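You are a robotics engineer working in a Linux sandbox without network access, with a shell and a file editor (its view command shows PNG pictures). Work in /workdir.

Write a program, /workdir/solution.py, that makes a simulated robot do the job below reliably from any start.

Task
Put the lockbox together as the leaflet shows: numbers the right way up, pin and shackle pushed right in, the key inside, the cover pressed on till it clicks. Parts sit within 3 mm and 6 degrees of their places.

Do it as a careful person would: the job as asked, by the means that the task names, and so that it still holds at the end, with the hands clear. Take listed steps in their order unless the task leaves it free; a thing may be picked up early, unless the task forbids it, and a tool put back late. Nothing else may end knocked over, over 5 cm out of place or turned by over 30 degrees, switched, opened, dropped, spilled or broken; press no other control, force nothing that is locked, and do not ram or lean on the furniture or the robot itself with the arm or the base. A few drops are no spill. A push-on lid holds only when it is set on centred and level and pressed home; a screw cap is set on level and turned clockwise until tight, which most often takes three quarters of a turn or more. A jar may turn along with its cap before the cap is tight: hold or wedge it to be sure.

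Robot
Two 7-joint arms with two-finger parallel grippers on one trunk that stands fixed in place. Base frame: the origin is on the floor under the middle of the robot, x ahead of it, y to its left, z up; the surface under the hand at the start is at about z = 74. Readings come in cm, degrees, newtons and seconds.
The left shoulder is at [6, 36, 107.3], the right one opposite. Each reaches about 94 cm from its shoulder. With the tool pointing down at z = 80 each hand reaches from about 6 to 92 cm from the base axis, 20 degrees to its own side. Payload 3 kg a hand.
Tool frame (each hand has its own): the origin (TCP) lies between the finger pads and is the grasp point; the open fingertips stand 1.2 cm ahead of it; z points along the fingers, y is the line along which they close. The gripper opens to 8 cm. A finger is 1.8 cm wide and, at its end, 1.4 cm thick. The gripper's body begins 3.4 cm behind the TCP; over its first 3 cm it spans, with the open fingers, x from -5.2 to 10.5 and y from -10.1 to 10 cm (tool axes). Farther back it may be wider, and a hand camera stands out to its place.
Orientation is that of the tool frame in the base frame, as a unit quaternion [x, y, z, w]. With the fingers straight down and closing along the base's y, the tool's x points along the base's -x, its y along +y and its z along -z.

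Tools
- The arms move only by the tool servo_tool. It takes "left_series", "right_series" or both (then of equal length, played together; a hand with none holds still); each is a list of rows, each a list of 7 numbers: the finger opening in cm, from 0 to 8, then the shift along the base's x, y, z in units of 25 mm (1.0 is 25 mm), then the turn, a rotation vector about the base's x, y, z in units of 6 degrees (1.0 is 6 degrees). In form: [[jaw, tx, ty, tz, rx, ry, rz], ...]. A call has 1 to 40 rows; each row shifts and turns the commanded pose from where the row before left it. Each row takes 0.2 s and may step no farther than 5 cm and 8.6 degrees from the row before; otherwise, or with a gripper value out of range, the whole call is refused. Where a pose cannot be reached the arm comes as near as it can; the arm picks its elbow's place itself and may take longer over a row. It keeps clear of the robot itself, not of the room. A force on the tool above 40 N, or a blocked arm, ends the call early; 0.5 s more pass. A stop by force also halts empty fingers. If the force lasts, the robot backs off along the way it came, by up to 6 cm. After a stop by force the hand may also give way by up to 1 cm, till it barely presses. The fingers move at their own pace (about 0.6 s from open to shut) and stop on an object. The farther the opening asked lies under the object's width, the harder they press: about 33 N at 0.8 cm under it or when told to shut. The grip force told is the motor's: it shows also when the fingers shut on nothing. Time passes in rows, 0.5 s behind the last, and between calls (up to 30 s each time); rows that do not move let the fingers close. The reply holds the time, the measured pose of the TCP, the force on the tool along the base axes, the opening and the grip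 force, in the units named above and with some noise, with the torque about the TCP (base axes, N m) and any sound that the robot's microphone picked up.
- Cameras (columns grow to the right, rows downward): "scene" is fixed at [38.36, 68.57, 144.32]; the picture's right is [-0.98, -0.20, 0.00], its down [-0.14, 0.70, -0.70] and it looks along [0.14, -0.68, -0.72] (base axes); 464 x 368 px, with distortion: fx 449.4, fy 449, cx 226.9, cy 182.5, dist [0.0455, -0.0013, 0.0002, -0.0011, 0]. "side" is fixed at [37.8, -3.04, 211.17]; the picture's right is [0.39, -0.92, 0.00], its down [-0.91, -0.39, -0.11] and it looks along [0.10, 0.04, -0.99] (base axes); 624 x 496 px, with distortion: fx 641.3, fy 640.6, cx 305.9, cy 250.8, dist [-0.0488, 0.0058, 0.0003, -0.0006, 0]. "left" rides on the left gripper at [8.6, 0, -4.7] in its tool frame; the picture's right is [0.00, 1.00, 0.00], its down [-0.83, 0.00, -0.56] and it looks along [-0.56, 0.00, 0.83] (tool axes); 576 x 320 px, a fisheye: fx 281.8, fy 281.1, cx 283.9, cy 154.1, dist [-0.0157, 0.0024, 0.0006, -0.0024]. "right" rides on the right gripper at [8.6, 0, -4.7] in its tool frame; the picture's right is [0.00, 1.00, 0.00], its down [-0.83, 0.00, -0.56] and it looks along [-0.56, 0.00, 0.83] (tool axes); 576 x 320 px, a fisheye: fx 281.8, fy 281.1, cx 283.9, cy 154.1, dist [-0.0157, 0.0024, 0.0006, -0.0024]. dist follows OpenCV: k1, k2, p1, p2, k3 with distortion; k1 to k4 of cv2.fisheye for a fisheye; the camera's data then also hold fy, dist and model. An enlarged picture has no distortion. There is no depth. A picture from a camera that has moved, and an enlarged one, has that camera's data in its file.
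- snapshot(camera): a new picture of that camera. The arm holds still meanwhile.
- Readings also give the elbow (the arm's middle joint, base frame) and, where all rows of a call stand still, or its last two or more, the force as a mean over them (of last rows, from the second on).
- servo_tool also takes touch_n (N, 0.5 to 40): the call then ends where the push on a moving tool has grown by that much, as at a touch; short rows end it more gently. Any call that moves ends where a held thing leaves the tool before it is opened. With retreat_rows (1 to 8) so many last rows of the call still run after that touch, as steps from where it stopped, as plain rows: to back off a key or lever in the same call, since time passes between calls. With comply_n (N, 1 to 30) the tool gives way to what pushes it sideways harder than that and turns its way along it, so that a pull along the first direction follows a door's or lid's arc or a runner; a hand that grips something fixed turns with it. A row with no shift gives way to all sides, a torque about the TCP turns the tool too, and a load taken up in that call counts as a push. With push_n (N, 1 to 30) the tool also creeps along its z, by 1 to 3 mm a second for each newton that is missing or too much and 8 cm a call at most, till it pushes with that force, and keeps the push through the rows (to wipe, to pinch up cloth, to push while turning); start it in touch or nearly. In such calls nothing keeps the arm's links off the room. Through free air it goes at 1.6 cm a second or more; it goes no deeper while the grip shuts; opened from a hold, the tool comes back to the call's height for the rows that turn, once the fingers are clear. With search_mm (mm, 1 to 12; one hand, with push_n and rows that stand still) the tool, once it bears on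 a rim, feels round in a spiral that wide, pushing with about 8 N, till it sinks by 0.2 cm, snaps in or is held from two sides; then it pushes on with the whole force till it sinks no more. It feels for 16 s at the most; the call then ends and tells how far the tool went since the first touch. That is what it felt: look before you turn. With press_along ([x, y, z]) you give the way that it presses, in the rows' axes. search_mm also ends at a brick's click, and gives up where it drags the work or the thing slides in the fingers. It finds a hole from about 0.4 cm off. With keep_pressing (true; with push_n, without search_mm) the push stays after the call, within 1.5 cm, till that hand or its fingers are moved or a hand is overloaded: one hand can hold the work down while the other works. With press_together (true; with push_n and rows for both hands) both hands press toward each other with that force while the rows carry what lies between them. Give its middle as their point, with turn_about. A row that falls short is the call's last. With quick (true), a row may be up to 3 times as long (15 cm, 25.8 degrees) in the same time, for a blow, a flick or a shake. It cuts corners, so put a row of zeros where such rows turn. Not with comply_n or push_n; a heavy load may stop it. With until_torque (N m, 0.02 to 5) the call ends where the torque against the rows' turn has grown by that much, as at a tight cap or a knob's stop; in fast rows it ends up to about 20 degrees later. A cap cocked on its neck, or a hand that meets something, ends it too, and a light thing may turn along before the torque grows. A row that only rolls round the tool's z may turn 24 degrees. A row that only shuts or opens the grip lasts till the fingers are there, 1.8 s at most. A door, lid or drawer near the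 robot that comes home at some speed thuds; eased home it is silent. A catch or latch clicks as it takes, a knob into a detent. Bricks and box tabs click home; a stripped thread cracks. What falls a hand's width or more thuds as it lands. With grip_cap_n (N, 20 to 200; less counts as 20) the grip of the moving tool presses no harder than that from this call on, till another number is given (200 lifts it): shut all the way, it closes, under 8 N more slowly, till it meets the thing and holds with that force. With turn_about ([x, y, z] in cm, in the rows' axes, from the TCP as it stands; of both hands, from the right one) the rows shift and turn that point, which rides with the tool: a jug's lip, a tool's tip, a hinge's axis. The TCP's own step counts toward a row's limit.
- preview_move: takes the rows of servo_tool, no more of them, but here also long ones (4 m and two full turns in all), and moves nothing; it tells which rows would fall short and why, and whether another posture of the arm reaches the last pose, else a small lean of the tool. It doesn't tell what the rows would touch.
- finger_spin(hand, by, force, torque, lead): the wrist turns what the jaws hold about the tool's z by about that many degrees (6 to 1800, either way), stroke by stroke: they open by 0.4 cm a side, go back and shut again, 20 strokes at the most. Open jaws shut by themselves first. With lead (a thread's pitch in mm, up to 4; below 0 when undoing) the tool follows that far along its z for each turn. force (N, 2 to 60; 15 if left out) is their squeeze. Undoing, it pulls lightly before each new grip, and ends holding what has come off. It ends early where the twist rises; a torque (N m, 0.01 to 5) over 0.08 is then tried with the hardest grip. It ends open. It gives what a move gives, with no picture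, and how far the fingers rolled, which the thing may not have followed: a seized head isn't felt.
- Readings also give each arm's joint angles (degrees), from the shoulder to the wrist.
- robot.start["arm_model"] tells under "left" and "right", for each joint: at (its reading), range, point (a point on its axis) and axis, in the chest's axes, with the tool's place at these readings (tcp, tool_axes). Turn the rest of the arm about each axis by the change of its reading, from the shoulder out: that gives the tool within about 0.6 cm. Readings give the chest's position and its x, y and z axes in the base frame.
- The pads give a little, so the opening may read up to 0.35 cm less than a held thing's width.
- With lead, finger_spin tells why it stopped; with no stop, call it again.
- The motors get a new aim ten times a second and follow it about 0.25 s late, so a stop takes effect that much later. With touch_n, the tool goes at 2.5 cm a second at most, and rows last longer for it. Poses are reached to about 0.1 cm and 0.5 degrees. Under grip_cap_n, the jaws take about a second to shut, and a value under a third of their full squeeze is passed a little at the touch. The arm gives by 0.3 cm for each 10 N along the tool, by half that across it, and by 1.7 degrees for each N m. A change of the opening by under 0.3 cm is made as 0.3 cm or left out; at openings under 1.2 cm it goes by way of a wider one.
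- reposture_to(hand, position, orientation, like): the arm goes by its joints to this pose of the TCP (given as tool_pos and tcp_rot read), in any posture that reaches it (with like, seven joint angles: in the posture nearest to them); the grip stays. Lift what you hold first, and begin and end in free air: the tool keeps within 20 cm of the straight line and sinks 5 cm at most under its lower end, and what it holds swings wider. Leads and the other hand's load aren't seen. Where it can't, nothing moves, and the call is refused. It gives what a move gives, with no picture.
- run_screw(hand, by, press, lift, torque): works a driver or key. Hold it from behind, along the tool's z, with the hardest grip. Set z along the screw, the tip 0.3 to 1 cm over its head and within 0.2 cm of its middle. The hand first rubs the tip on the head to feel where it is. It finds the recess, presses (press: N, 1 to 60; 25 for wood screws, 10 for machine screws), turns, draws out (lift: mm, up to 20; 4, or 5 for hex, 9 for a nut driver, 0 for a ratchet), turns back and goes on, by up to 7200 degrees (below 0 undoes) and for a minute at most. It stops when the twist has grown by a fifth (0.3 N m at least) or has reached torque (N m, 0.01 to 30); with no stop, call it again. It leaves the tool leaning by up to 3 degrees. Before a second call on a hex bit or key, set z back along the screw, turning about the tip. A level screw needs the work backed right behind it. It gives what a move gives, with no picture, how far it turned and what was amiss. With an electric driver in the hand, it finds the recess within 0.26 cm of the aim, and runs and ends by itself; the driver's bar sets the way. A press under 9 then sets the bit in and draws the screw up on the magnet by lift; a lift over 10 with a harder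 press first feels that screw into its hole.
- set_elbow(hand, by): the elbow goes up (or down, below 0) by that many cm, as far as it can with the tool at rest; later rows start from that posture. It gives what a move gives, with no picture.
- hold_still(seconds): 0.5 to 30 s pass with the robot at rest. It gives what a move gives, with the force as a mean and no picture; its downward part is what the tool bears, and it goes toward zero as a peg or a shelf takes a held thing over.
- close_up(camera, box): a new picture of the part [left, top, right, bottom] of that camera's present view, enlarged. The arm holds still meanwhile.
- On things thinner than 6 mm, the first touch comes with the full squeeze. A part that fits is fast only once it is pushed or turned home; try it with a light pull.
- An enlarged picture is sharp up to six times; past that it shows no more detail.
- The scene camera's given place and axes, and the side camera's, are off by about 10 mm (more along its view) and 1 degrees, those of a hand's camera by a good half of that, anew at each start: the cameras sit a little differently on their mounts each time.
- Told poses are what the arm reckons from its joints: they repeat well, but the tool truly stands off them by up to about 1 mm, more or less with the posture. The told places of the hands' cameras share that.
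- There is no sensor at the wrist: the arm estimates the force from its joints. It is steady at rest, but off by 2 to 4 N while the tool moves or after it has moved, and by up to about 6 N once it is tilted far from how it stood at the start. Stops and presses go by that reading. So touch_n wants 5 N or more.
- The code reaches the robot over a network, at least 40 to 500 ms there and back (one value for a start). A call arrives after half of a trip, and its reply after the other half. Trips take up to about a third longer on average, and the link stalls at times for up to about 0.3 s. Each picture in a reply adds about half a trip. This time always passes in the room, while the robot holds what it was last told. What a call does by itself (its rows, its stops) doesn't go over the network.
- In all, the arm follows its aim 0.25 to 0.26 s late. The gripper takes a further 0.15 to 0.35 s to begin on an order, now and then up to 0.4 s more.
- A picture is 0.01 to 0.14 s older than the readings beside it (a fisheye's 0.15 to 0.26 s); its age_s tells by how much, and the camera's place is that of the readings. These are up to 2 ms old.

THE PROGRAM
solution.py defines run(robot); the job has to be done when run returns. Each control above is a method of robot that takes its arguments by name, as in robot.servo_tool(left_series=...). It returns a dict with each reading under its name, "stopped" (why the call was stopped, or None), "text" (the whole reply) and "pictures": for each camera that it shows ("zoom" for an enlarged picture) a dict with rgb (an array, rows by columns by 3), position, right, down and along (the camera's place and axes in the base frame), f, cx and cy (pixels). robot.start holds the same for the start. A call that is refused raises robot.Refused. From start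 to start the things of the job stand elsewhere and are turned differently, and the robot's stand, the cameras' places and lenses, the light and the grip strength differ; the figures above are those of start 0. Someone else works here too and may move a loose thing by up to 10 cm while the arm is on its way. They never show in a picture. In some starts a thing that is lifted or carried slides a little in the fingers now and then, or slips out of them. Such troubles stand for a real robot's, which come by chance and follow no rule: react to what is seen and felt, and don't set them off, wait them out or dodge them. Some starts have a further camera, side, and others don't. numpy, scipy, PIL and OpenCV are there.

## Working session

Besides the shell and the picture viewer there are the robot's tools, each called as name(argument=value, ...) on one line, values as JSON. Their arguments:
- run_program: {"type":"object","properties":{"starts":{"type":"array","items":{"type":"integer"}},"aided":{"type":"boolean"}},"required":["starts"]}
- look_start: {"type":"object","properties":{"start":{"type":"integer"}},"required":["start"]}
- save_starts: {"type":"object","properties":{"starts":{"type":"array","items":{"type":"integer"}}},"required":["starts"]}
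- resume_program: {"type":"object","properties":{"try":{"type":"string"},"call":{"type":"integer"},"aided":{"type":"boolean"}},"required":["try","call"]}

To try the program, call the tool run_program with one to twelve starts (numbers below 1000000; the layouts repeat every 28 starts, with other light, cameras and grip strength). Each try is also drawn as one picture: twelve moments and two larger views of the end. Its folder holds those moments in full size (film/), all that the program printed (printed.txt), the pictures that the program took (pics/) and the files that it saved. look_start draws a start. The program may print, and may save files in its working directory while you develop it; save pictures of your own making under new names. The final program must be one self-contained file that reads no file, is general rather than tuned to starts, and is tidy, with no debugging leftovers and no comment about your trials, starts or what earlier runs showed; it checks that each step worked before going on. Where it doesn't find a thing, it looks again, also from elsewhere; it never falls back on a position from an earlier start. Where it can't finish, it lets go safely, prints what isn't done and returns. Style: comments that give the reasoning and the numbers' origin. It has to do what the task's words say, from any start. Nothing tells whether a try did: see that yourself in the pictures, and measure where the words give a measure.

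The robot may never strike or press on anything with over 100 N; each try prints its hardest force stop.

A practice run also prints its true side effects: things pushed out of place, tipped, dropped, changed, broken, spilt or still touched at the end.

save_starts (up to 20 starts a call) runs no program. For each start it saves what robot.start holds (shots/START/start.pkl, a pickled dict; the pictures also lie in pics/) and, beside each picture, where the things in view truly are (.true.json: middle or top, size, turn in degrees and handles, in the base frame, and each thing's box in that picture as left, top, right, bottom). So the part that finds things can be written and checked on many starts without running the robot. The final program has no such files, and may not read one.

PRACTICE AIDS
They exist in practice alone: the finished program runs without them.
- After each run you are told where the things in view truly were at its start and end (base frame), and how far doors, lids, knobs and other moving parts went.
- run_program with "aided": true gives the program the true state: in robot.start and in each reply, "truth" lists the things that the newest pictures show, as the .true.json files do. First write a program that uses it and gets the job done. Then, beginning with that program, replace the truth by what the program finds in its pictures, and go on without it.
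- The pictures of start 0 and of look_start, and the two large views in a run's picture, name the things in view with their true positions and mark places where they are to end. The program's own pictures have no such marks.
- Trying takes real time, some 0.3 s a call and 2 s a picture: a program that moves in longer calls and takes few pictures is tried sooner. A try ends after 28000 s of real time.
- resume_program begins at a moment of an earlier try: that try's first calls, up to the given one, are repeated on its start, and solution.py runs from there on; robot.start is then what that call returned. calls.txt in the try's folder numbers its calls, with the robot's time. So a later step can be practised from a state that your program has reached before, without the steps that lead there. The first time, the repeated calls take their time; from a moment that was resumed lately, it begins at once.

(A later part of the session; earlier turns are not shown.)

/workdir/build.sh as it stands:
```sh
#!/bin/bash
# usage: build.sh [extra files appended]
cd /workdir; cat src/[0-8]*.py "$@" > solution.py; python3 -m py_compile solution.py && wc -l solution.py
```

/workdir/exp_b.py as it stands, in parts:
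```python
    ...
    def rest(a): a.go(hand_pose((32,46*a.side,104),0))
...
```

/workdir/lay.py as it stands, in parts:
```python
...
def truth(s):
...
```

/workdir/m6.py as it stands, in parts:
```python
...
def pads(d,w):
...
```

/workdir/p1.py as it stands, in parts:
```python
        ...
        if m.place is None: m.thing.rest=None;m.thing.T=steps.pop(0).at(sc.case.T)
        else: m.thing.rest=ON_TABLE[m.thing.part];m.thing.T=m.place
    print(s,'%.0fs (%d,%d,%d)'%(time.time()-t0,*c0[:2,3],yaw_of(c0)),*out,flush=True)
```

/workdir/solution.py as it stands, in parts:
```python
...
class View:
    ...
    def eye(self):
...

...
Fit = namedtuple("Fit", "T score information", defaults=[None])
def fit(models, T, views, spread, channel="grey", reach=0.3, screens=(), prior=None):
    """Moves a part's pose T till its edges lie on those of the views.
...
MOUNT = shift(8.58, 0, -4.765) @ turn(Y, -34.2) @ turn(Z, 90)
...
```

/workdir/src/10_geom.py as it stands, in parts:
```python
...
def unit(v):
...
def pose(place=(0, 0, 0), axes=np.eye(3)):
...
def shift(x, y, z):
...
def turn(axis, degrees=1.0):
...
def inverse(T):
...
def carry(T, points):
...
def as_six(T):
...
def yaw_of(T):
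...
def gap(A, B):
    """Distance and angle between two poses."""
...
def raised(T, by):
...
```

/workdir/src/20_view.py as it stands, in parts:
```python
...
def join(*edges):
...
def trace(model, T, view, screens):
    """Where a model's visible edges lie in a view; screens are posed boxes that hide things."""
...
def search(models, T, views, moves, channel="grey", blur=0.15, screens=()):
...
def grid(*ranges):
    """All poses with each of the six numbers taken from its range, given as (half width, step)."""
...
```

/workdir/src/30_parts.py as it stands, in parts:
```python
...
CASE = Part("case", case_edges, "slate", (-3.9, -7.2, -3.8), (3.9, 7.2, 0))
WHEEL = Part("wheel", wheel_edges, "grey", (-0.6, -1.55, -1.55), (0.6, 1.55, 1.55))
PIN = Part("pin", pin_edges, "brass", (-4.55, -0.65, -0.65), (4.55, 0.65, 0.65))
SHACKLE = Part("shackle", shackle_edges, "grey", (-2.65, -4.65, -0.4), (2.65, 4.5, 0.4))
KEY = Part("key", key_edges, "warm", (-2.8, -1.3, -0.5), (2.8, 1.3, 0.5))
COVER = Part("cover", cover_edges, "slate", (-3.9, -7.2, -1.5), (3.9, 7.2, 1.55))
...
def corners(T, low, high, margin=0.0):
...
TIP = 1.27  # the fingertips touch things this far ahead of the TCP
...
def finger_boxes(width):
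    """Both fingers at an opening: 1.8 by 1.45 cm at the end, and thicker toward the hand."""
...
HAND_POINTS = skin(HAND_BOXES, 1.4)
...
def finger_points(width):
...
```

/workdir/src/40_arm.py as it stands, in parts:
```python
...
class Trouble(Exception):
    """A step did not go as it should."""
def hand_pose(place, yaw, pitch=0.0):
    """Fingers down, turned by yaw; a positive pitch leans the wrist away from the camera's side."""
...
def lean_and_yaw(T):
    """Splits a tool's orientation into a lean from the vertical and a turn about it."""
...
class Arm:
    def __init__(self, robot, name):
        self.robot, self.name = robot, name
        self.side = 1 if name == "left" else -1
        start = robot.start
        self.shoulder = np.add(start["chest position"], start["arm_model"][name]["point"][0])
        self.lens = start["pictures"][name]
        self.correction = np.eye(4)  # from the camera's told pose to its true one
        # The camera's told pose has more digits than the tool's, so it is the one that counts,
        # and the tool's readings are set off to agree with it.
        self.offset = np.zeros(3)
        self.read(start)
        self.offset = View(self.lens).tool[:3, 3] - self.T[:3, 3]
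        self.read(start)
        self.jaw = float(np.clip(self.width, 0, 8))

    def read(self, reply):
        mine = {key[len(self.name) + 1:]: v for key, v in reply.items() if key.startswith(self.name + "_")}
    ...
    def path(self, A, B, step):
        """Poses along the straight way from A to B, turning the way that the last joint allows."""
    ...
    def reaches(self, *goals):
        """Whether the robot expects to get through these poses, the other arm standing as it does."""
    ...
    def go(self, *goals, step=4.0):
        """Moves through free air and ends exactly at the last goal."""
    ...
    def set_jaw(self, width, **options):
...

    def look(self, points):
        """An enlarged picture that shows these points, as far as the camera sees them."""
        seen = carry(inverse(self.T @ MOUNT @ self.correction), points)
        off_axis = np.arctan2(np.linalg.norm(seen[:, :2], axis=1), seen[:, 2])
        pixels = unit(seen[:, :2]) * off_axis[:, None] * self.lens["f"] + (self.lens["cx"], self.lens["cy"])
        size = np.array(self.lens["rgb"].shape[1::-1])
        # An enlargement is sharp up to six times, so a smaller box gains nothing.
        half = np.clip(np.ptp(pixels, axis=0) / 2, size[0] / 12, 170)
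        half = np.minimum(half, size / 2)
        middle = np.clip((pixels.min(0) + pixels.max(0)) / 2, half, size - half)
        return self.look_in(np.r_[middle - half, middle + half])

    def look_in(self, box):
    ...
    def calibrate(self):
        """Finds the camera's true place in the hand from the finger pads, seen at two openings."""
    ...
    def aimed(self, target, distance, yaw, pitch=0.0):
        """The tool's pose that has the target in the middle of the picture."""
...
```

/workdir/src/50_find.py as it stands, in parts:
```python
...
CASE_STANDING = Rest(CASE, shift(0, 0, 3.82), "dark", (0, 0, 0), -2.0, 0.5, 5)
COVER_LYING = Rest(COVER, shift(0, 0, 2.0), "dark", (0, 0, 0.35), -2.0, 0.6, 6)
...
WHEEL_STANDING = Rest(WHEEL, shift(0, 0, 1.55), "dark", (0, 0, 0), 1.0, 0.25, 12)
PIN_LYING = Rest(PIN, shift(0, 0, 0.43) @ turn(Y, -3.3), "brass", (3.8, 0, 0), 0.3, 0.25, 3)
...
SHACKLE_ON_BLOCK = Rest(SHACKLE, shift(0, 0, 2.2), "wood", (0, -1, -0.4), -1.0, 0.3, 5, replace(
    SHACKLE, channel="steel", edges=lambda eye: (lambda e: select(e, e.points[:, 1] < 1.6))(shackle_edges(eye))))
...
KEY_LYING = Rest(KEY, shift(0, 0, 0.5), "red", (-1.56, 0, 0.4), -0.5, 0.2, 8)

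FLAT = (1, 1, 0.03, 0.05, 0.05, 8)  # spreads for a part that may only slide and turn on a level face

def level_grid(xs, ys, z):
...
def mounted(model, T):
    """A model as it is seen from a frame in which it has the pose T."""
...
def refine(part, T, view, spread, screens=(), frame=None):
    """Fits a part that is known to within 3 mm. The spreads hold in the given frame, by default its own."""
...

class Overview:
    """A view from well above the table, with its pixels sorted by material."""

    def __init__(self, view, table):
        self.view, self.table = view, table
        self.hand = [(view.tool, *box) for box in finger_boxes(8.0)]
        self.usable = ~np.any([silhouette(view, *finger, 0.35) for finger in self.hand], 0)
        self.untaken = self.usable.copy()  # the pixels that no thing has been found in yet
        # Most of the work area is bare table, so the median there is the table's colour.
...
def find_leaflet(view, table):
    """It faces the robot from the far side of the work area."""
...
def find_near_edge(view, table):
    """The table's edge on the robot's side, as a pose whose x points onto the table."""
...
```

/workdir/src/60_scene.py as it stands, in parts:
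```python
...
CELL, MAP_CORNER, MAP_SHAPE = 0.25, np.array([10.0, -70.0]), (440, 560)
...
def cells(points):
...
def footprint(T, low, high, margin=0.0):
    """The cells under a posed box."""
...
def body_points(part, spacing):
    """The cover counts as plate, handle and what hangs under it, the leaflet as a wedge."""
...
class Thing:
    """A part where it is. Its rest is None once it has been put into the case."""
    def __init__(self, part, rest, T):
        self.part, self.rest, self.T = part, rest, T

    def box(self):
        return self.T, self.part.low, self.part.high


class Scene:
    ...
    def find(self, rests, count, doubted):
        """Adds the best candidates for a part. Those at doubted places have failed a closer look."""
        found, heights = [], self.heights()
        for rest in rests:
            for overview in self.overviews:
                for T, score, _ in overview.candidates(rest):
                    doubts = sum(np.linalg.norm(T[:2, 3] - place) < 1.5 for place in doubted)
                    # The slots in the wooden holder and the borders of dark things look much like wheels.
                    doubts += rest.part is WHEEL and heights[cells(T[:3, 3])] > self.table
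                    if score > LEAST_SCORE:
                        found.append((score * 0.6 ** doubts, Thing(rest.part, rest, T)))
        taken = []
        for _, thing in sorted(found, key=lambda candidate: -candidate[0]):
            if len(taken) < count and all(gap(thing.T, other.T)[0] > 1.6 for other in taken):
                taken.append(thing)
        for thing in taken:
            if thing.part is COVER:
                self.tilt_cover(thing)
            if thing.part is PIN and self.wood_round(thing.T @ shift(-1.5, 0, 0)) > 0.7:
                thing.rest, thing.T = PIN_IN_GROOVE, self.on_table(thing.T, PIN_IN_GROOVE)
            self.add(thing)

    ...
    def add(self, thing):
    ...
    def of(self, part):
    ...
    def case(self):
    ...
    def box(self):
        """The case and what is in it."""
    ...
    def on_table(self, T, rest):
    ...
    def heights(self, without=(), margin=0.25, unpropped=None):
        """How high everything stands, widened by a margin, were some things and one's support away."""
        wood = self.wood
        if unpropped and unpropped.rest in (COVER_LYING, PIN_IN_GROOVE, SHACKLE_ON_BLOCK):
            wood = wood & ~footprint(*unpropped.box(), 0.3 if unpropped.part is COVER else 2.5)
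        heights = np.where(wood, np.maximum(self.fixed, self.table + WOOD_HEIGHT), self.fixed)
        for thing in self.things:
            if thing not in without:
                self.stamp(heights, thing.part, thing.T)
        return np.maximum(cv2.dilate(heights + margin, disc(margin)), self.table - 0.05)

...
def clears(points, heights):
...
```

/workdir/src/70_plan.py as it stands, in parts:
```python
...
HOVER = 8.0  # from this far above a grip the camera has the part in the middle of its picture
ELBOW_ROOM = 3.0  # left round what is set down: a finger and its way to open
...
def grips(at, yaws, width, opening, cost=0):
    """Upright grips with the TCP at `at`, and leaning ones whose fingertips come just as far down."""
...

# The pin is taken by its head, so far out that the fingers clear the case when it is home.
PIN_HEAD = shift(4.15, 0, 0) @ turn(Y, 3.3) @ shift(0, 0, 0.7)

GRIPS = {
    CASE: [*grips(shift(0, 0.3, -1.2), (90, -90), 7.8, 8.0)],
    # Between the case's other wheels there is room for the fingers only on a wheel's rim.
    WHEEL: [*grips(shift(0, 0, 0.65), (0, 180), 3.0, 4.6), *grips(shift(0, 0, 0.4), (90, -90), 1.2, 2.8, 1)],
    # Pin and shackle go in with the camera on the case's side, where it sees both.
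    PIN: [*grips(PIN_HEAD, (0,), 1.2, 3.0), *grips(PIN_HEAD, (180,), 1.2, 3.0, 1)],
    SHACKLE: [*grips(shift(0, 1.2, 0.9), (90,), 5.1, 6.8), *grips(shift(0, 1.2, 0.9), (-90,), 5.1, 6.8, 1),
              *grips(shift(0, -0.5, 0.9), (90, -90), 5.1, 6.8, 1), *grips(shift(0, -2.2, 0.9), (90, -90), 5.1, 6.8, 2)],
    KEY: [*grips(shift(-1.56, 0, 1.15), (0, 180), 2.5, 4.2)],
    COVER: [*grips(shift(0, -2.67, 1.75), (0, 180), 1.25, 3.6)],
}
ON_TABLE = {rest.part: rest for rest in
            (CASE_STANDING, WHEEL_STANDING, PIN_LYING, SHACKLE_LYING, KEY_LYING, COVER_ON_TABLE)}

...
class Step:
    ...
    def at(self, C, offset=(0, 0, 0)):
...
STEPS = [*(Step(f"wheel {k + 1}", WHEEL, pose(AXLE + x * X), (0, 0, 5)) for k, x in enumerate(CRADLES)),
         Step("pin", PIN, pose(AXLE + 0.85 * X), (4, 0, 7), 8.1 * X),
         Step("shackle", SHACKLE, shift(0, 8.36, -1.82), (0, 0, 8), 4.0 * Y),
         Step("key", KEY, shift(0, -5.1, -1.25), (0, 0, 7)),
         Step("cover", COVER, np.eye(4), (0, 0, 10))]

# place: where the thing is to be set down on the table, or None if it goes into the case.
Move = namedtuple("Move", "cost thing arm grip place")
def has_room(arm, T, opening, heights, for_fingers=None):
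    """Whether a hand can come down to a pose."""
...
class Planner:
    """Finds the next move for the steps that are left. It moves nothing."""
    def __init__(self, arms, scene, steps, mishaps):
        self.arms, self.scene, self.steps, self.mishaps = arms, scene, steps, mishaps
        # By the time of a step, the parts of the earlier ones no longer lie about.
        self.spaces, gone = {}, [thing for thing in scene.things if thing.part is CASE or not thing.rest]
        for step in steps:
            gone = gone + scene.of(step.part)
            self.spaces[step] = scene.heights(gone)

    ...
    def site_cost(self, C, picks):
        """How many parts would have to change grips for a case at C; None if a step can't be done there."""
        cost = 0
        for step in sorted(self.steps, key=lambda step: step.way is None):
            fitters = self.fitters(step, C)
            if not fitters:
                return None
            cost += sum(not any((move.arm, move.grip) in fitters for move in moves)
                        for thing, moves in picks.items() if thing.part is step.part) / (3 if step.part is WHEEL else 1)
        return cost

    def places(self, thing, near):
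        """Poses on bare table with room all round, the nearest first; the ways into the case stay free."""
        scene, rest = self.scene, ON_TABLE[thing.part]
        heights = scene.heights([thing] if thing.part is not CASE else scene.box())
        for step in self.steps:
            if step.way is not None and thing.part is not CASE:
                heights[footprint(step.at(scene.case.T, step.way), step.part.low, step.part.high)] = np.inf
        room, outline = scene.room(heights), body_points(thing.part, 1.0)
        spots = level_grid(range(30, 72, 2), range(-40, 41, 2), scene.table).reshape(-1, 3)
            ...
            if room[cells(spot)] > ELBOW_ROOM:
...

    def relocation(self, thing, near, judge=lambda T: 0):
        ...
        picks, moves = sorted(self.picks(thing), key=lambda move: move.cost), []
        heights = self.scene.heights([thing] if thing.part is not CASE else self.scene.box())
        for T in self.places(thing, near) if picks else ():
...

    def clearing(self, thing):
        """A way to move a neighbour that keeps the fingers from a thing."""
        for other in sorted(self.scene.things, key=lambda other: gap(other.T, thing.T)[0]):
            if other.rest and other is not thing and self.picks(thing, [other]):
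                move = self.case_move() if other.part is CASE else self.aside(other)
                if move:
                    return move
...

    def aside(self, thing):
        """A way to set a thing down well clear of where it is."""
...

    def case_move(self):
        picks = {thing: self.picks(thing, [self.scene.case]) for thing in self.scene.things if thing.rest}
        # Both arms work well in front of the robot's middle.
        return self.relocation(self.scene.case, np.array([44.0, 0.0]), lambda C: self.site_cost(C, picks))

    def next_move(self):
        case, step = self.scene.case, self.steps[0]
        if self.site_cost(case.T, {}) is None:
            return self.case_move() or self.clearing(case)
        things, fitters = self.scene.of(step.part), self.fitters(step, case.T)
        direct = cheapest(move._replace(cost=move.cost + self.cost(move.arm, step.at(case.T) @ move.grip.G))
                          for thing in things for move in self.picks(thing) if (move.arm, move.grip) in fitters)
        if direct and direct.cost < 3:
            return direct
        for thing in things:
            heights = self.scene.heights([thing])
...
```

```bash
cd /workdir && python3 - <<'E'
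p='/workdir/src/70_plan.py';s=open(p).read()
a=s.index("GRIPS = {");b=s.index("ON_TABLE = ")
s=s[:a]+'''GRIPS = {
    # Over its centre of mass, or beside the pin's head once that is in the way.
    CASE: [*grips(shift(0, 0.3, -1.2), (90, -90), 7.8, 8.0), *grips(shift(0, 2.2, -1.2), (90, -90), 7.8, 8.0, 2.5)],
    # Between the case's other wheels there is room for the fingers only on a wheel's rim.
    WHEEL: [*grips(shift(0, 0, 0.65), (0, 180), 3.0, 4.0), *grips(shift(0, 0, 0.65), (90, -90), 1.2, 2.2, 1)],
    # Pin and shackle go in with the camera on the case's side, where it sees both.
    PIN: [*grips(PIN_HEAD, (0,), 1.2, 2.4), *grips(PIN_HEAD, (180,), 1.2, 2.4, 1)],
    SHACKLE: [*grips(shift(0, 1.2, 0.9), (90,), 5.1, 6.3), *grips(shift(0, 1.2, 0.9), (-90,), 5.1, 6.3, 1),
              *grips(shift(0, -0.5, 0.9), (90, -90), 5.1, 6.3, 1), *grips(shift(0, -2.2, 0.9), (90, -90), 5.1, 6.3, 2)],
    KEY: [*grips(shift(-1.56, 0, 1.15), (0, 180), 2.5, 3.6)],
    COVER: [*grips(shift(0, -2.67, 1.75), (0, 180), 1.25, 3.0)],
}
'''+s[b:]
s=s.replace('''        # By the time of a step, the parts of the earlier ones no longer lie about.
        self.spaces, gone = {}, [thing for thing in scene.things if thing.part is CASE or not thing.rest]
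''','''        # By the time of a step, the parts of the earlier ones no longer lie about.
        self.spaces, gone = {}, scene.box()
''')
s=s.replace('''            if not fitters:
                return None
''','''            if not fitters or (step.way is not None and self.crowds(step, C)):
                return None
''')
s=s.replace('''    def places(self''','''    def crowds(self, step, C):
        """Whether what this step leaves standing out of the case would be too near to a later part."""
        taken = footprint(step.at(C), step.part.low, step.part.high, ELBOW_ROOM - 0.5)
        return any(taken[cells(carry(thing.T, grip.G[:3, 3]))] for later in self.steps[self.steps.index(step) + 1:]
                   for thing in self.scene.of(later.part) for grip in GRIPS[later.part][:1])

    def places(self''')
s=s.replace('''        if self.site_cost(case.T, {}) is None:
            return self.case_move() or self.clearing(case)
''','''        if self.site_cost(case.T, {}) is None:
            return self.case_move() or self.clearing(case)
        if self.steps == STEPS:
            # Moving the empty case once may save several parts a change of grip.
            move = self.case_move()
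            if move and move.cost + 0.5 < self.site_cost(case.T, self.free_picks()):
                return move
''')
s=s.replace('''    def case_move(self):
        picks = {thing: self.picks(thing, [self.scene.case]) for thing in self.scene.things if thing.rest}
''','''    def free_picks(self):
        """How each loose thing could be taken, were the case and the other wheels out of the way."""
        return {thing: self.picks(thing, self.scene.box() + self.scene.of(WHEEL))
                for thing in self.scene.things if thing.rest}

    def case_move(self):
        picks = self.free_picks()
''')
s=s.replace('''            if other.rest and other is not thing and self.picks(thing, [other]):
                move = self.case_move() if other.part is CASE else self.aside(other)
''','''            if other.rest and other is not thing and self.picks(thing, self.scene.along_with(other)):
                move = self.case_move() if other.part is CASE else self.aside(other)
''')
s=s.replace("scene.heights([thing] if thing.part is not CASE else scene.box())","scene.heights(scene.along_with(thing))")
s=s.replace("self.scene.heights([thing] if thing.part is not CASE else self.scene.box())","self.scene.heights(self.scene.along_with(thing))")
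s=s.replace("scene.box()","scene.along_with(scene.case)").replace("self.scene.along_with(scene.case)","self.scene.along_with(self.scene.case)")
open(p,'w').write(s)
p='/workdir/src/60_scene.py';s=open(p).read()
s=s.replace('''    def box(self):
        """The case and what is in it."""
        return [thing for thing in self.things if thing.part is CASE or not thing.rest]
''','''    def along_with(self, thing):
        """A thing and all that moves when it does."""
        return [thing] + [other for other in self.things if thing.part is CASE and not other.rest]

    def put(self, thing, T):
        move = T @ inverse(thing.T)
        for other in self.along_with(thing):
            other.T = move @ other.T
''')
open(p,'w').write(s)
p='/workdir/p1.py';s=open(p).read()
s=s.replace("m.thing.T=m.place","sc.put(m.thing,m.place)")
open(p,'w').write(s)
E
export OMP_NUM_THREADS=1; (python3 p1.py 0 2 & python3 p1.py 1 2; wait) 2>&1 | sort -n; python3 - <<'E'
from lay import truth
for s in (24,27):
  print(*[(t['name'],t['centre'],t['yaw']) for t in truth(s)])
E
```

```text
0 2s (60,0,89) cas:L->(36,-8,14) whe:L whe:L whe:R pin:R sha:R key:L cov:L
1 2s (69,14,99) cas:L->(44,0,99) whe:L whe:R whe:L pin:R sha:R cov:L->(40,30,22) key:L cov:L
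2 2s (64,7,-59) cas:L->(40,-6,91) whe:L whe:L whe:L(c1)->(48,4,-157) whe:L pin:R sha:R key:L cov:L
3 2s (78,6,-64) cas:L->(42,0,-154) whe:R whe:R whe:L pin:R sha:R(c1)->(36,-12,33) sha:L key:R cov:L
4 1s (40,-6,37) whe:R whe:L whe:L pin:R sha:R key:L cov:L
5 2s (63,16,180) cas:L->(44,0,-135) whe:R whe:L whe:R pin:R sha:R(c2)->(46,-16,59) sha:R key:L cov:L
6 2s (75,12,66) cas:L->(44,0,-158) whe:L whe:R whe:R pin:R sha:R key:L cov:L
7 2s (42,-1,163) cas:L->(44,0,-152) whe:L whe:L whe:L pin:R(c1)->(50,-20,-8) pin:R sha:R key:L cov:L
8 2s (75,-3,161) cas:R->(44,0,-49) whe:R whe:L whe:R pin:R sha:R(c2)->(50,-12,34) sha:R key:L cov:L
9 2s (49,3,-104) cas:L->(44,0,-149) whe:L whe:L whe:L pin:R sha:R cov:L->(40,22,-19) key:L cov:R
10 2s (42,-19,169) cas:R->(44,0,-41) whe:R whe:R whe:R pin:L(c1)->(48,-14,34) pin:R sha:R key:L cov:L
11 2s (58,9,-26) cas:L->(38,2,139) whe:R whe:L(c1)->(50,4,151) whe:L whe:L pin:R sha:R key:L cov:L
12 2s (69,14,-4) cas:L->(44,0,-139) whe:L whe:L whe:L(c1)->(48,8,29) whe:L pin:L sha:R(c1)->(54,6,-121) sha:R key:L cov:L
13 2s (68,-3,-89) cas:R->(40,2,0) whe:R whe:R whe:R pin:R sha:R key:L cov:L
14 2s (71,4,-109) cas:L->(44,0,-140) whe:L whe:R whe:L(c3)->(50,6,18) whe:L pin:L sha:R(c2)->(42,-14,53) sha:R key:L cov:L
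15 1s (44,-6,-151) whe:R whe:L whe:R(c1)->(52,-4,-152) whe:R pin:L sha:R key:L cov:L
16 2s (71,7,170) cas:L->(44,0,-130) whe:R whe:L whe:L pin:R sha:R key:L cov:L
17 2s (55,7,-31) cas:L->(44,0,133) whe:R whe:R whe:L(c1)->(52,10,-84) whe:L pin:L sha:R key:L cov:L
18 2s (72,0,79) cas:L->(44,-2,19) whe:L whe:R whe:R(c1)->(50,-14,-106) whe:R pin:R sha:R key:L cov:L
19 1s (55,-1,96) whe:R whe:R whe:R(c2)->(42,4,-116) whe:R pin:R sha:R key:L cov:L
20 2s (72,4,-166) cas:L->(42,4,-46) whe:R whe:R whe:L pin:R sha:R key:L cov:L
21 1s (60,-7,103) whe:R whe:R whe:L pin:R sha:R(c1)->(44,-2,108) sha:R key:R cov:L
22 2s (74,15,15) cas:L->(42,2,-45) whe:R whe:R whe:R pin:R sha:R key:L cov:L
23 2s (65,14,-102) cas:L->(40,-4,138) whe:L whe:L whe:L pin:R sha:R key:L cov:L
24 1s (54,1,129) whe:R whe:R whe:L(c1)->(44,4,156) whe:L pin:R sha:R key:R cov:L
25 2s (74,-2,-111) cas:R->(44,0,-51) whe:R whe:R whe:R pin:R sha:R key:L cov:L
26 2s (72,3,-13) cas:L->(44,0,-149) whe:L whe:L whe:L pin:L sha:R key:L cov:L
27 2s (70,11,116) cas:L->(44,0,-94) whe:R whe:R whe:R STUCK pin
('axle pin', [72.2, -39.9, 74.5], 166.0) ('cover rest block', [75.6, 15.2, 75.2], -78.0) ('door key', [77.0, -3.0, 74.5], -48.0) ('lockbox case', [54.8, 1.9, 75.9], 129.0) ('lockbox cover', [80.1, 20.2, 76.2], -160.0) ('number wheel', [47.7, -25.3, 75.5], -91.0) ('number wheel', [74.5, 8.5, 75.5], -174.0) ('number wheel', [78.9, -27.2, 75.5], 169.0) ('shackle block', [78.1, -17.5, 74.9], -116.0) ('steel shackle', [79.3, -18.1, 76.2], -116.0) ('wheel holder', [66.0, -25.0, 74.8], -90.0)
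('axle pin', [61.6, -26.7, 74.5], 157.0) ('cover rest block', [74.9, 30.6, 75.2], -120.0) ('door key', [56.5, 17.3, 74.5], -18.0) ('leaflet', [95.3, 16.1, 87.3], -94.0) ('lockbox case', [70.7, 11.5, 75.9], 116.0) ('lockbox cover', [74.2, 38.6, 76.0], 96.0) ('number wheel', [49.0, -17.7, 75.5], -60.0) ('number wheel', [49.2, -10.1, 75.5], 169.0) ('number wheel', [71.2, -22.4, 75.5], -50.0) ('shackle block', [71.7, -3.8, 74.9], -100.0) ('steel shackle', [73.0, -4.0, 76.2], -100.0) ('wheel holder', [61.0, -15.0, 74.8], -90.0)
```

```bash
cd /workdir && python3 - <<'E'
p='/workdir/src/70_plan.py';s=open(p).read()
a=s.index("# The pin is taken by its head");b=s.index("GRIPS = {")
s=s[:a]+'''def over_pin(x):
    """Upright over a point of a pin that lies on its head and its tip, the fingertips just off the table."""
    return shift(x, 0, 0) @ turn(Y, 3.3) @ shift(0, 0, TIP + 0.09 - carry(PIN_LYING.lift, x * X)[2])


'''+s[b:]
s=s.replace('''    # Pin and shackle go in with the camera on the case's side, where it sees both.
    PIN: [*grips(PIN_HEAD, (0,), 1.2, 2.4), *grips(PIN_HEAD, (180,), 1.2, 2.4, 1)],
''','''    # Pin and shackle go in with the camera on the case's side, where it sees both. The pin's head
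    # is taken so far out that the fingers clear the case when it is home.
    PIN: [*grips(over_pin(4.15), (0,), 1.2, 2.4), *grips(over_pin(4.15), (180,), 1.2, 2.4, 1),
          *grips(over_pin(0), (0, 180), 0.46, 1.6, 3), *grips(over_pin(-2), (0, 180), 0.46, 1.6, 4)],
''')
open(p,'w').write(s)
p='/workdir/src/60_scene.py';s=open(p).read()
s=s.replace('''            wood = wood & ~footprint(*unpropped.box(), 0.3 if unpropped.part is COVER else 2.5)
''','''            # The pin's head stands out over the holder's edge; the other two lie on top of their blocks.
            low = (3.0, *PIN.low[1:]) if unpropped.part is PIN else unpropped.part.low
            wood = wood & ~footprint(unpropped.T, low, unpropped.part.high, 0.3 if unpropped.part is COVER else 2.5)
''')
s=s.replace('''        self.part, self.rest, self.T = part, rest, T
''','''        self.part, self.rest, self.T = part, rest, T
        self.read = part is not WHEEL  # only a close look tells which way up a wheel's digits are
''')
open(p,'w').write(s)
p='/workdir/src/40_arm.py';s=open(p).read()
s=s.replace('''        self.jaw = float(np.clip(self.width, 0, 8))
''','''        self.jaw = float(np.clip(self.width, 0, 8))
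        self.standby = hand_pose((33, 46 * self.side, 104), 0)  # beside the work, out of the other arm's way
''')
s=s.replace('''    def look(self, points):
''','''    def fingers(self):
        return [(self.T, *box) for box in finger_boxes(self.width)]

    def look(self, points):
''')
open(p,'w').write(s)
E
cat > src/80_job.py <<'E'


# ---------------------------------------------------------------------------
# The job
# ---------------------------------------------------------------------------

TABLE = 74.0  # about; it is felt before anything is measured
TOUCH = 6.0  # N; the force reading alone wanders by up to 4 N
SEEN = 0.45  # least share of a part's edges that a close look has to find
MOST_MOVES = 45  # the job takes about ten
# Where a tip is tried, sideways and upward of its hole; a hole takes it from 0.15 cm off.
POKES = ((0, 0), (0, 0.18), (0, -0.18), (0.18, 0), (-0.18, 0), (0, 0.35), (0, -0.35))


class Job:
    def __init__(self, robot):
        self.arms = [Arm(robot, "left"), Arm(robot, "right")]
        self.table, self.felt = TABLE, False
        self.scene, self.surveys = None, 0
        self.done = []  # steps that were seen to have worked
        self.doubted = []  # places at which a close look didn't find what an overview had shown
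        self.mishaps = []  # arms and their poses at which something went wrong
        self.move, self.G = None, None  # what is in a hand, and how

    def todo(self):
        return [step for step in STEPS if step not in self.done]

    # --- getting about

    def travel(self, arm, goal):
        for other in self.arms:
            if other is not arm and gap(other.T, other.standby)[0] > 1:
                self.cross(other, other.standby)
        self.cross(arm, goal)

    def cross(self, arm, goal):
        """Up, across and down, as low as everything on the way allows."""
        points, carried = np.r_[HAND_POINTS, finger_points(arm.jaw)], []
        if self.move and self.move.arm is arm:
            carried = self.scene.along_with(self.move.thing)
            self.scene.put(self.move.thing, arm.T @ inverse(self.G))
            points = np.r_[points, *(carry(inverse(arm.T) @ t.T, body_points(t.part, 1.0)) for t in carried)]
        heights = self.scene.heights(carried, 1.0) if self.scene else np.full(MAP_SHAPE, self.table)
        for level in (5.5, 9, 16, 29):
            A, B = (raised(T, max(0, self.table + level - carry(T, points)[:, 2].min())) for T in (arm.T, goal))
            # Nearer to the robot there is room to turn, away from the leaflet.
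            for way in ([A, B], [A, *(shift(50 - T[0, 3], 0, 0) @ T for T in (A, B)), B]):
                if (all(clears(carry(T, points), heights) for a, b in zip(way, way[1:]) for T in arm.path(a, b, 2.0))
                        and arm.reaches(*way, goal)):
                    return arm.go(*way, goal, step=2.0 if carried else 4.0)
        self.mishaps.append((arm, goal))
        raise Trouble(f"the {arm.name} hand finds no way")

    def lower(self, arm, goal, slack, step=0.3):
        """Comes down to a pose, feeling its way; it may be stopped so far above it."""
        stopped = arm.move(goal, step=step, touch_n=TOUCH)
        if arm.T[2, 3] - goal[2, 3] > slack:
            self.mishaps.append((arm, goal))
            raise Trouble(f"the {arm.name} hand was stopped on its way down ({stopped})")

    # --- surveying

    def prepare(self):
        for arm in self.arms:
            self.cross(arm, arm.standby)
        for arm in self.arms:
            # The pads need a plain background, and another place gives them another one.
            for place in (arm.standby, shift(8, -12 * arm.side, -4) @ arm.standby):
                self.travel(arm, place)
                if arm.calibrate() > 0.5:
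                    break

    def overview(self, arm, x, y, pitch):
        """A wide picture with the camera 38 cm above the table."""
        arm.jaw = 8.0
        T = hand_pose((x, y, 0), 0, pitch)
        self.travel(arm, raised(T, self.table + 38 - (T @ MOUNT)[2, 3]))
        return arm.look_in((124, 0, 444, 300))

    def survey(self):
        """Maps the table, each time from somewhat other places."""
        left, right = self.arms
        aside = (0, 5, -5)[self.surveys % 3]
        self.surveys += 1
        views = [self.overview(left, 36, 28 + aside, 30), self.overview(left, 58, 28 + aside, 15),
                 self.overview(left, 58, aside, 15), self.overview(left, 36, aside, 30)]
        ahead = self.overview(left, 34, aside, -20)
        views += [self.overview(right, 36, aside - 28, 30), self.overview(right, 58, aside - 28, 15)]

        def scene():
            leaflet = find_leaflet(ahead, self.table)
            return Scene(views, leaflet.T if leaflet.score > 0.4 else None,
                         find_near_edge(views[3], self.table), self.table)

        self.scene = scene()
        if not self.felt:
            self.feel_table(right)
            self.scene = scene()
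        self.scene.find([CASE_STANDING], 1, self.doubted)
        if self.scene.case:
            for step in self.done:
                self.scene.add(Thing(step.part, None, step.at(self.scene.case.T)))
            for part, rests in RESTS.items():
                self.scene.find(rests, sum(step.part is part for step in self.todo()), self.doubted)

    def feel_table(self, arm):
        room = self.scene.room(self.scene.heights())
        spots = level_grid(range(36, 60), range(-30, 5), self.table).reshape(-1, 3)
        T = hand_pose(spots[room[cells(spots)].argmax()] + TIP * Z, 0)
        arm.jaw = 2.0
        self.travel(arm, raised(T, 4))
        if arm.move(raised(T, -4), step=0.3, touch_n=TOUCH):
            self.table = arm.T[2, 3] - TIP
        self.felt = True
        arm.go(raised(arm.T, HOVER))

    # --- measuring

    def locate(self, arm, thing, radius, screens=()):
        """Measures a thing from where the hand is. Someone may have moved it since it was last seen."""
        view, screens = arm.look(corners(*thing.box(), radius + 0.4)), [*arm.fingers(), *screens]
        if thing.part is COVER:
            found = measure_cover(thing.T, [view], screens)
        else:
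            found = measure(thing.rest.looks, self.scene.on_table(thing.T, thing.rest), view, radius,
                            radius * (16 if thing.part is WHEEL else 7), screens)
        if found.score < SEEN:
            self.doubted.append(thing.T[:2, 3])
            raise Trouble(f"the {thing.part.name} isn't where it was seen")
        if not thing.read:
            thing.read = True
            found = found if digits_upright(view, found.T) > 0 else Fit(found.T @ turn(Z, 180), found.score)
        self.scene.put(thing, found.T)

    def locate_case(self, arm):
        part = self.move.thing.part
        held = arm.T @ inverse(self.G), part.low, (*part.high[:2], 0.35) if part is COVER else part.high
        self.locate(arm, self.scene.case, 0.75, [held])
        return self.scene.case.T

    def check_hold(self, arm):
        """Measures how the part sits in the fingers; it may have slid between the pads."""
        part, grip = self.move.thing.part, self.move.grip
        if abs(arm.width - grip.width) > 0.3:
            raise Trouble(f"the {part.name} has slipped")
        view = arm.look(corners(arm.T @ inverse(self.G), part.low, part.high, 1.0))
        found = measure_held(part, arm.T @ inverse(self.G), view, arm.fingers())
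        if found.score < SEEN:
            raise Trouble(f"the {part.name} isn't in the fingers as it was taken")
        self.G = inverse(found.T) @ arm.T
        distance, angle = gap(self.G, grip.G)
        if distance > 0.9 or angle > 9:
            raise Trouble(f"the {part.name} has slid far in the fingers")
        # One camera judges the height of a thin part less well than the table did that it was taken from.
        ends = corners(np.eye(4), part.low, part.high)
        if part in (PIN, SHACKLE) and abs(carry(inverse(self.G), ends) - carry(inverse(grip.G), ends)).max() < 0.22:
            self.G = grip.G

    # --- taking and setting down

    def approach(self, move):
        hover = raised(move.thing.T @ move.grip.G, HOVER)
        move.arm.jaw = move.grip.opening
        distance, angle = gap(move.arm.T, hover)
        if distance > 1.5 or angle > 10 or abs(move.arm.width - move.arm.jaw) > 0.2 or not move.thing.read:
            self.travel(move.arm, hover)
            self.locate(move.arm, move.thing, 1.05)

    def take(self, move):
        arm, thing, grip = move.arm, move.thing, move.grip
        self.approach(move)
        # A last look with the fingertips just above the part, where the camera errs least.
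        arm.go(raised(thing.T @ grip.G, 3.2), step=2.0)
        self.locate(arm, thing, 0.3)
        goal = thing.T @ grip.G
        arm.go(raised(goal, 3.1), step=0.5)
        self.lower(arm, goal, 0.25, 0.4)
        arm.set_jaw(0)
        if abs(arm.width - grip.width) > 0.3:
            self.mishaps.append((arm, goal))
            arm.set_jaw(grip.opening)
            raise Trouble(f"the fingers didn't close on the {thing.part.name} as they should")
        self.move, self.G, self.origin = move, raised(inverse(thing.T) @ goal, 0), thing.T
        arm.go(raised(arm.T, 2.5), step=0.7)

    def set_down(self, place):
        arm, thing = self.move.arm, self.move.thing
        self.travel(arm, raised(place @ self.G, 5))
        self.lower(arm, raised(place @ self.G, -0.3 if thing.part is COVER else -0.05), 0.8)
        self.scene.put(thing, place)
        self.let_go(self.move.grip.opening)

    def let_go(self, opening):
        arm = self.move.arm
        arm.set_jaw(opening)
        self.move = None
        arm.go(raised(arm.T, 3.2), step=0.6)

    # --- the steps

    def install(self, step):
        arm, thing = self.move.arm, self.move.thing
        if step.way is not None:
            self.push_in(arm, step)
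        else:
            C = self.line_up(arm, step)
            arm.go(raised(step.at(C) @ self.G, 3.3), step=1.5)
            if step.part is WHEEL:
                self.lower(arm, raised(step.at(C) @ self.G, 0.05), 0.3)
                self.let_go(3.3)  # the compartment leaves the fingers no more room
            elif step.part is KEY:
                # The fingers don't fit into the pocket, so the key falls its last 1.4 cm.
                self.lower(arm, raised(step.at(C) @ self.G, 1.45), 0.3)
                self.let_go(3.2)
            else:
                self.press_on(arm, step.at(C) @ self.G)
        thing.rest, thing.T = None, step.at(self.scene.case.T)
        self.done.append(step)
        self.review(arm)
        if step not in self.done:
            raise Trouble(f"the {step.name} isn't in its place")

    def line_up(self, arm, step):
        """Measures part and case from one pose, so that the camera's errors mostly cancel."""
        self.travel(arm, step.at(self.scene.case.T, step.station) @ self.G)
        self.check_hold(arm)
        return self.locate_case(arm)

    def push_in(self, arm, step):
        for sideways, up in POKES:
            C = self.line_up(arm, step)
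            off = sideways * np.cross(Z, unit(step.way)) + up * Z
            start = step.at(C, step.way + off) @ self.G
            arm.go(raised(start, step.station[2]), raised(start, 2.5), step=2.0)
            self.lower(arm, start, 0.3, 0.5)
            arm.go(start, step=0.3)
            if self.slide_home(arm, step):
                return self.let_go(self.move.grip.opening)
            out = C[:3, :3] @ unit(step.way)
            arm.go(pose(out * ((start - arm.T)[:3, 3] @ out + 0.3)) @ arm.T, step=0.4)
        raise Trouble(f"the {step.name} doesn't go in")

    def slide_home(self, arm, step):
        """Pushes in strokes. The case slides at about 5 N, too little to feel, so it is watched instead:
        it has to stay put until the part is home, and then go along with it."""
        case = self.scene.case
        out = case.T[:3, :3] @ unit(step.way)

        def depth():
            return (arm.T @ inverse(self.G) - step.at(case.T))[:3, 3] @ out

        for stroke in (1.7, 2.2, 2.2, 3, 3):
            last = depth() < stroke
            before, stroke = depth(), depth() + 0.4 if last else stroke
            arm.move(pose(-out * stroke) @ arm.T, step=0.2, touch_n=15)
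            view = arm.look(corners(*case.box(), 1.0))
            slid = measure_slide(CASE, case.T, view, -out, np.arange(-0.3, stroke + 0.3, 0.05), arm.fingers())
            if slid.score < 0.3:
                return False
            self.scene.put(case, slid.T)
            if last or depth() > before - stroke + 0.5:
                return depth() < 0.25
        return False

    def press_on(self, arm, home):
        self.lower(arm, raised(home, 0.2), 0.25)
        # The catches take at about 18 N; the robot stops by itself at 40 N.
        for force in (22, 10):
            arm.move(raised(arm.T, -1.3), step=0.1, touch_n=force)
            if "snap" in arm.reply["text"]:
                arm.move(raised(arm.T, 0.1), step=0.1)
                return self.let_go(self.move.grip.opening)
        raise Trouble("the cover doesn't click")

    def review(self, first):
        """Looks into the case from above, and takes back the steps whose parts are not in their places."""
        case = self.scene.case
        poses = [(arm, arm.aimed(carry(case.T, Y), 21, yaw_of(case.T) + yaw, pitch))
                 for arm in sorted(self.arms, key=lambda arm: arm is not first)
                 for pitch in (28, 14, 0) for yaw in (0, 180, 90, -90)]
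        heights = self.scene.heights(margin=1.0)
        arm, T = next(((arm, T) for arm, T in poses if has_room(arm, T, 8.0, heights)), poses[0])
        arm.jaw = 8.0
        self.travel(arm, T)
        view = arm.look(corners(case.T, (-4.5, -8, 0), (6, 13.5, 0)))
        self.done = [step for step in self.done if in_place(step, case.T, view, arm.fingers(), self.done)]

    # --- all of it

    def advance(self):
        step = self.todo()[0]
        if not self.scene.case or not self.scene.of(step.part):
            return self.look_for(step)
        move = Planner(self.arms, self.scene, self.todo(), self.mishaps).next_move()
        if not move:
            raise Trouble(f"there is no way to get at the {step.name}")
        if not move.thing.read:
            return self.approach(move)
        self.take(move)
        if move.place is None:
            return self.install(step)
        self.set_down(move.place)
        move.thing.rest = ON_TABLE[move.thing.part]

    def look_for(self, step):
        """Looks again from elsewhere, and then under the cover."""
        self.survey()
        if self.scene.case and not self.scene.of(step.part):
            for cover in self.scene.of(COVER):
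                move = Planner(self.arms, self.scene, self.todo(), self.mishaps).aside(cover)
                if move:
                    self.take(move)
                    self.set_down(move.place)
                    self.survey()

    def withdraw(self):
        """Puts back what is still held, and lifts the hands clear."""
        if self.move and self.move.arm.width > 0.2:
            try:
                self.set_down(self.origin)
            except Trouble:
                if self.move:
                    self.let_go(self.move.grip.opening)
        self.move = None
        for arm in self.arms:
            arm.move(raised(arm.T, max(0.0, self.table + 10 - arm.T[2, 3])), step=0.8)

    def work(self):
        self.prepare()
        fresh = False
        for _ in range(MOST_MOVES):
            try:
                if not fresh:
                    self.survey()
                    fresh = True
                if not self.todo():
                    break
                self.advance()
            except Trouble as trouble:
                print(f"{trouble}; looking again")
                fresh = False
                self.withdraw()
        for arm in self.arms:
            self.cross(arm, arm.standby)


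def run(robot):
    job = Job(robot)
    job.work()
    print("not done: " + ", ".join(step.name for step in job.todo()) if job.todo() else "the lockbox is together")
E
python3 - <<'E'
p='/workdir/src/50_find.py';s=open(p).read()
s=s.replace('''FLAT = (1, 1''','''# In the order of search: what is found first is not mistaken for something else later.
RESTS = {COVER: [COVER_LYING], KEY: [KEY_LYING], PIN: [PIN_LYING], SHACKLE: [SHACKLE_ON_BLOCK], WHEEL: [WHEEL_STANDING]}

FLAT = (1, 1''')
s=s.replace('''class Overview:''','''def measure_held(part, T, view, screens):
    """Between the pads a part can slide along the tool's x and z, and turn about its y."""
    spread = (0.3, 0.1, 0.3, 0.5, 4, 1.5)
    found = refine(part, T, view, spread, screens, view.tool)
    if found.score < 0.7:
        held = inverse(view.tool) @ T
        frame = search(mounted(part.edges, held), view.tool, [view],
                       grid((1, 0.1), 0, (1, 0.1), 0, (15, 1), 0), part.channel, 0.1, screens).T
        found = max(found, refine(part, frame @ held, view, spread, screens, frame), key=lambda f: f.score)
    return found


def measure_slide(part, T, view, way, distances, screens):
    """A part that has gone one of these distances along a way."""
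    moves = np.array([pose(distance * way @ T[:3, :3]) for distance in distances])
    T = search(part.edges, T, [view], moves, part.channel, 0.08, screens).T
    return Fit(T, fit(part.edges, T, [view], (0.05, 0.05, 0.05, 0.1, 0.1, 0.3), part.channel, 0.1, screens).score)


class Overview:''')
open(p,'w').write(s)
p='/workdir/src/70_plan.py';s=open(p).read()
s=s.replace('''# place: where the thing''','''
def in_place(step, C, view, screens, done):
    return True


# place: where the thing''')
open(p,'w').write(s)
p='/workdir/src/60_scene.py';s=open(p).read()
s=s.replace("        found, heights = [], self.heights()\n        for rest in rests:","        found, heights = [], self.heights()\n        for rest in rests if count else ():")
open(p,'w').write(s)
E
cat > dbg.py <<'E'


# ===== development hooks =====
import pickle as _pk, time as _tm, traceback as _tb
np.set_printoptions(suppress=True,precision=2,linewidth=220)
_LOG=[];_ST={'n':0,'job':None,'pic':0}
class _Robot:
    def __init__(s,r): s._r=r;s.start=r.start;s.Refused=r.Refused
    def __getattr__(s,k):
        f=getattr(s._r,k)
        def g(**kw):
            _ST['n']+=1;r=f(**kw)
            if k=='close_up': _ST['pic']+=1
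            if r.get('truth'): _ST['truth']=r['truth']
            if k=='servo_tool':
                h=[l for l in r['text'].split('\n') if l.startswith('heard')]
                if r['stopped'] or h: _p('   stop',(r['stopped'] or '')[:90],h)
            if k=='preview_move' and 'fall short' in r['text']: _p('   preview',r['text'][:200].replace('\n',' '))
            return r
        return g
def _p(*a): print('[%d]'%_ST['n'],*a)
def _note(name,view,items,screens=()):
    im=view.rgb[:,:,::-1].copy()
    for k,(m,T) in enumerate(items):
        for q in trace(m,T,view,screens).pixels:
            if abs(q).max()<5000: cv2.circle(im,tuple(np.round(q*16).astype(int)),10,[(0,0,255),(0,255,0),(255,255,0)][k%3],-1,cv2.LINE_AA,4)
    cv2.putText(im,'%d %s'%(_ST['n'],name),(4,16),0,.55,(0,255,255),1)
    cv2.imwrite('n%03d_%s.jpg'%(_ST['n'],name.split()[0]),im,[1,80])
_look_in=Arm.look_in
def _li(s,box):
    v=_look_in(s,box);v.no=_ST['pic'];v.corr=s.correction;return v
Arm.look_in=_li
def _rec(kind,view,**kw): _LOG.append(dict(kind=kind,no=view.no,call=_ST['n'],corr=view.corr,**kw))
_measure,_mc,_mh,_ms=measure,measure_cover,measure_held,measure_slide
def measure(part,T,view,radius,angle,screens=()):
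    f=_measure(part,T,view,radius,angle,screens);_p('  measure',part.name,'%.2f'%f.score,as_six(inverse(T)@f.T)[[0,1,2,5]])
    _note('%s %.2f'%(part.name,f.score),view,[(part.edges,f.T)],screens);_rec('measure',view,part=part.name,T=T,out=f.T,score=f.score,screens=screens);return f
def measure_cover(T,views,screens=()):
    f=_mc(T,views,screens)
    if len(views)==1:
        _p('  measure cover %.2f'%f.score,as_six(inverse(T)@f.T));_note('cover %.2f'%f.score,views[0],[(COVER.edges,f.T)],screens);_rec('cover',views[0],T=T,out=f.T,score=f.score,screens=screens)
    return f
def measure_held(part,T,view,screens):
    f=_mh(part,T,view,screens);_p('  held',part.name,'%.2f'%f.score,as_six(inverse(view.tool)@f.T@inverse(T)@view.tool))
    _note('held %.2f'%f.score,view,[(part.edges,f.T)],screens);_rec('held',view,part=part.name,T=T,out=f.T,score=f.score,screens=screens);return f
def measure_slide(part,T,view,way,distances,screens):
    f=_ms(part,T,view,way,distances,screens);_p('  slide %.2f'%f.score,'%.2f'%((f.T-T)[:3,3]@way))
    _note('slide %.2f'%f.score,view,[(part.edges,f.T)],screens);_rec('slide',view,T=T,out=f.T,score=f.score,screens=screens,way=way);return f
def _wrap(cls,name,after=None,before=None):
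    f=getattr(cls,name)
    def g(s,*a,**k):
        if before: before(s,*a,**k)
        r=f(s,*a,**k)
        if after: after(s,r,*a,**k)
        return r
    setattr(cls,name,g)
def _desc(m):
    return 'none' if not m else '%s at %s %d, %s arm, cost %.1f (grip %d lean %d) %s'%(m.thing.part.name,m.thing.T[:2,3].round(1),yaw_of(m.thing.T),m.arm.name,m.cost,m.grip.cost,np.linalg.norm(lean_and_yaw(m.thing.T@m.grip.G)[0]),'' if m.place is None else '-> %s %d'%(m.place[:2,3],yaw_of(m.place)))
_wrap(Planner,'next_move',lambda s,r:_p('PLAN',s.steps[0].name,':',_desc(r)))
_wrap(Arm,'calibrate',lambda s,r:_p('cal',s.name,'%.2f'%r,as_six(s.correction)))
_wrap(Job,'feel_table',lambda s,r,a:_p('table %.3f'%s.table,a.force))
def _map(job,*a):
    sc=job.scene;_p('SURVEY',*['%s(%.1f %.1f %d)'%(t.part.name,*t.T[:2,3],yaw_of(t.T)) for t in sc.things if t.rest])
    h=sc.heights();im=np.zeros(MAP_SHAPE+(3,),np.uint8);im[sc.bare]=(200,200,200);k=h>job.table
    im[k]=cv2.applyColorMap(np.uint8(np.clip((h-74)*30,0,255)),cv2.COLORMAP_JET)[k];cv2.imwrite('map%03d.png'%_ST['n'],np.ascontiguousarray(im[::-1,::-1]))
    _LOG.append(dict(kind='survey',call=_ST['n'],views=[(o.view.no,o.view.corr) for o in sc.overviews],table=job.table,done=[STEPS.index(s) for s in job.done],things=[(t.part.name,t.T) for t in sc.things]))
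_wrap(Job,'survey',_map)
_wrap(Job,'take',lambda s,r,m:_p('  taken, width',m.arm.width))
_wrap(Job,'lower',lambda s,r,arm,goal,*a:_p('  lowered',(arm.T-goal)[:3,3],arm.force))
_wrap(Job,'slide_home',lambda s,r,arm,step:_p('  slide_home',r,as_six(inverse(step.at(s.scene.case.T))@arm.T@inverse(s.G)),arm.force))
_du=digits_upright
def digits_upright(view,W):
    r=_du(view,W);_p('  digits %.2f'%r);return r
def _rev(job,r,first):
    _p('REVIEW done:',len(job.done))
_ip=in_place
def in_place(step,C,view,screens,done):
    r=_ip(step,C,view,screens,done);_rec('review',view,step=STEPS.index(step),C=C,ok=r,screens=screens,done=[STEPS.index(s) for s in done])
    if step is done[-1]: _note('review',view,[(CASE.edges,C)],screens)
    return r
_wrap(Job,'review',_rev)
_run=run
def run(robot):
    t=_tm.time()
    try: _run(_Robot(robot))
    except Exception: print(_tb.format_exc())
    _pk.dump(_LOG,open('log.pkl','wb'));_p('real %.0fs pics %d'%(_tm.time()-t,_ST['pic']))
E
./build.sh dbg.py; python3 p1.py 27 1
```

```text
1724 solution.py
27 2s (70,11,116) cas:L->(44,0,-94) whe:R whe:R whe:R pin:R(c3)->(48,-14,-113) pin:L sha:R key:L cov:L
```

```bash
cd /workdir && wc -l src/* && python3 - <<'E'
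p='/workdir/src/80_job.py';s=open(p).read()
s=s.replace('''        self.move, self.G, self.origin = move, raised(inverse(thing.T) @ goal, 0), thing.T
''','''        # The pads centre the part, but its height in them is what the hand had reached.
        self.G = inverse(thing.T) @ raised(goal, arm.T[2, 3] - goal[2, 3])
        self.move, self.origin = move._replace(grip=replace(grip, G=self.G)), thing.T
''')
open(p,'w').write(s)
E
./build.sh dbg.py
```

```text
   74 src/10_geom.py
  260 src/20_view.py
  169 src/30_parts.py
  166 src/40_arm.py
  235 src/50_find.py
  167 src/60_scene.py
  216 src/70_plan.py
  350 src/80_job.py
 1637 total
1726 solution.py
```

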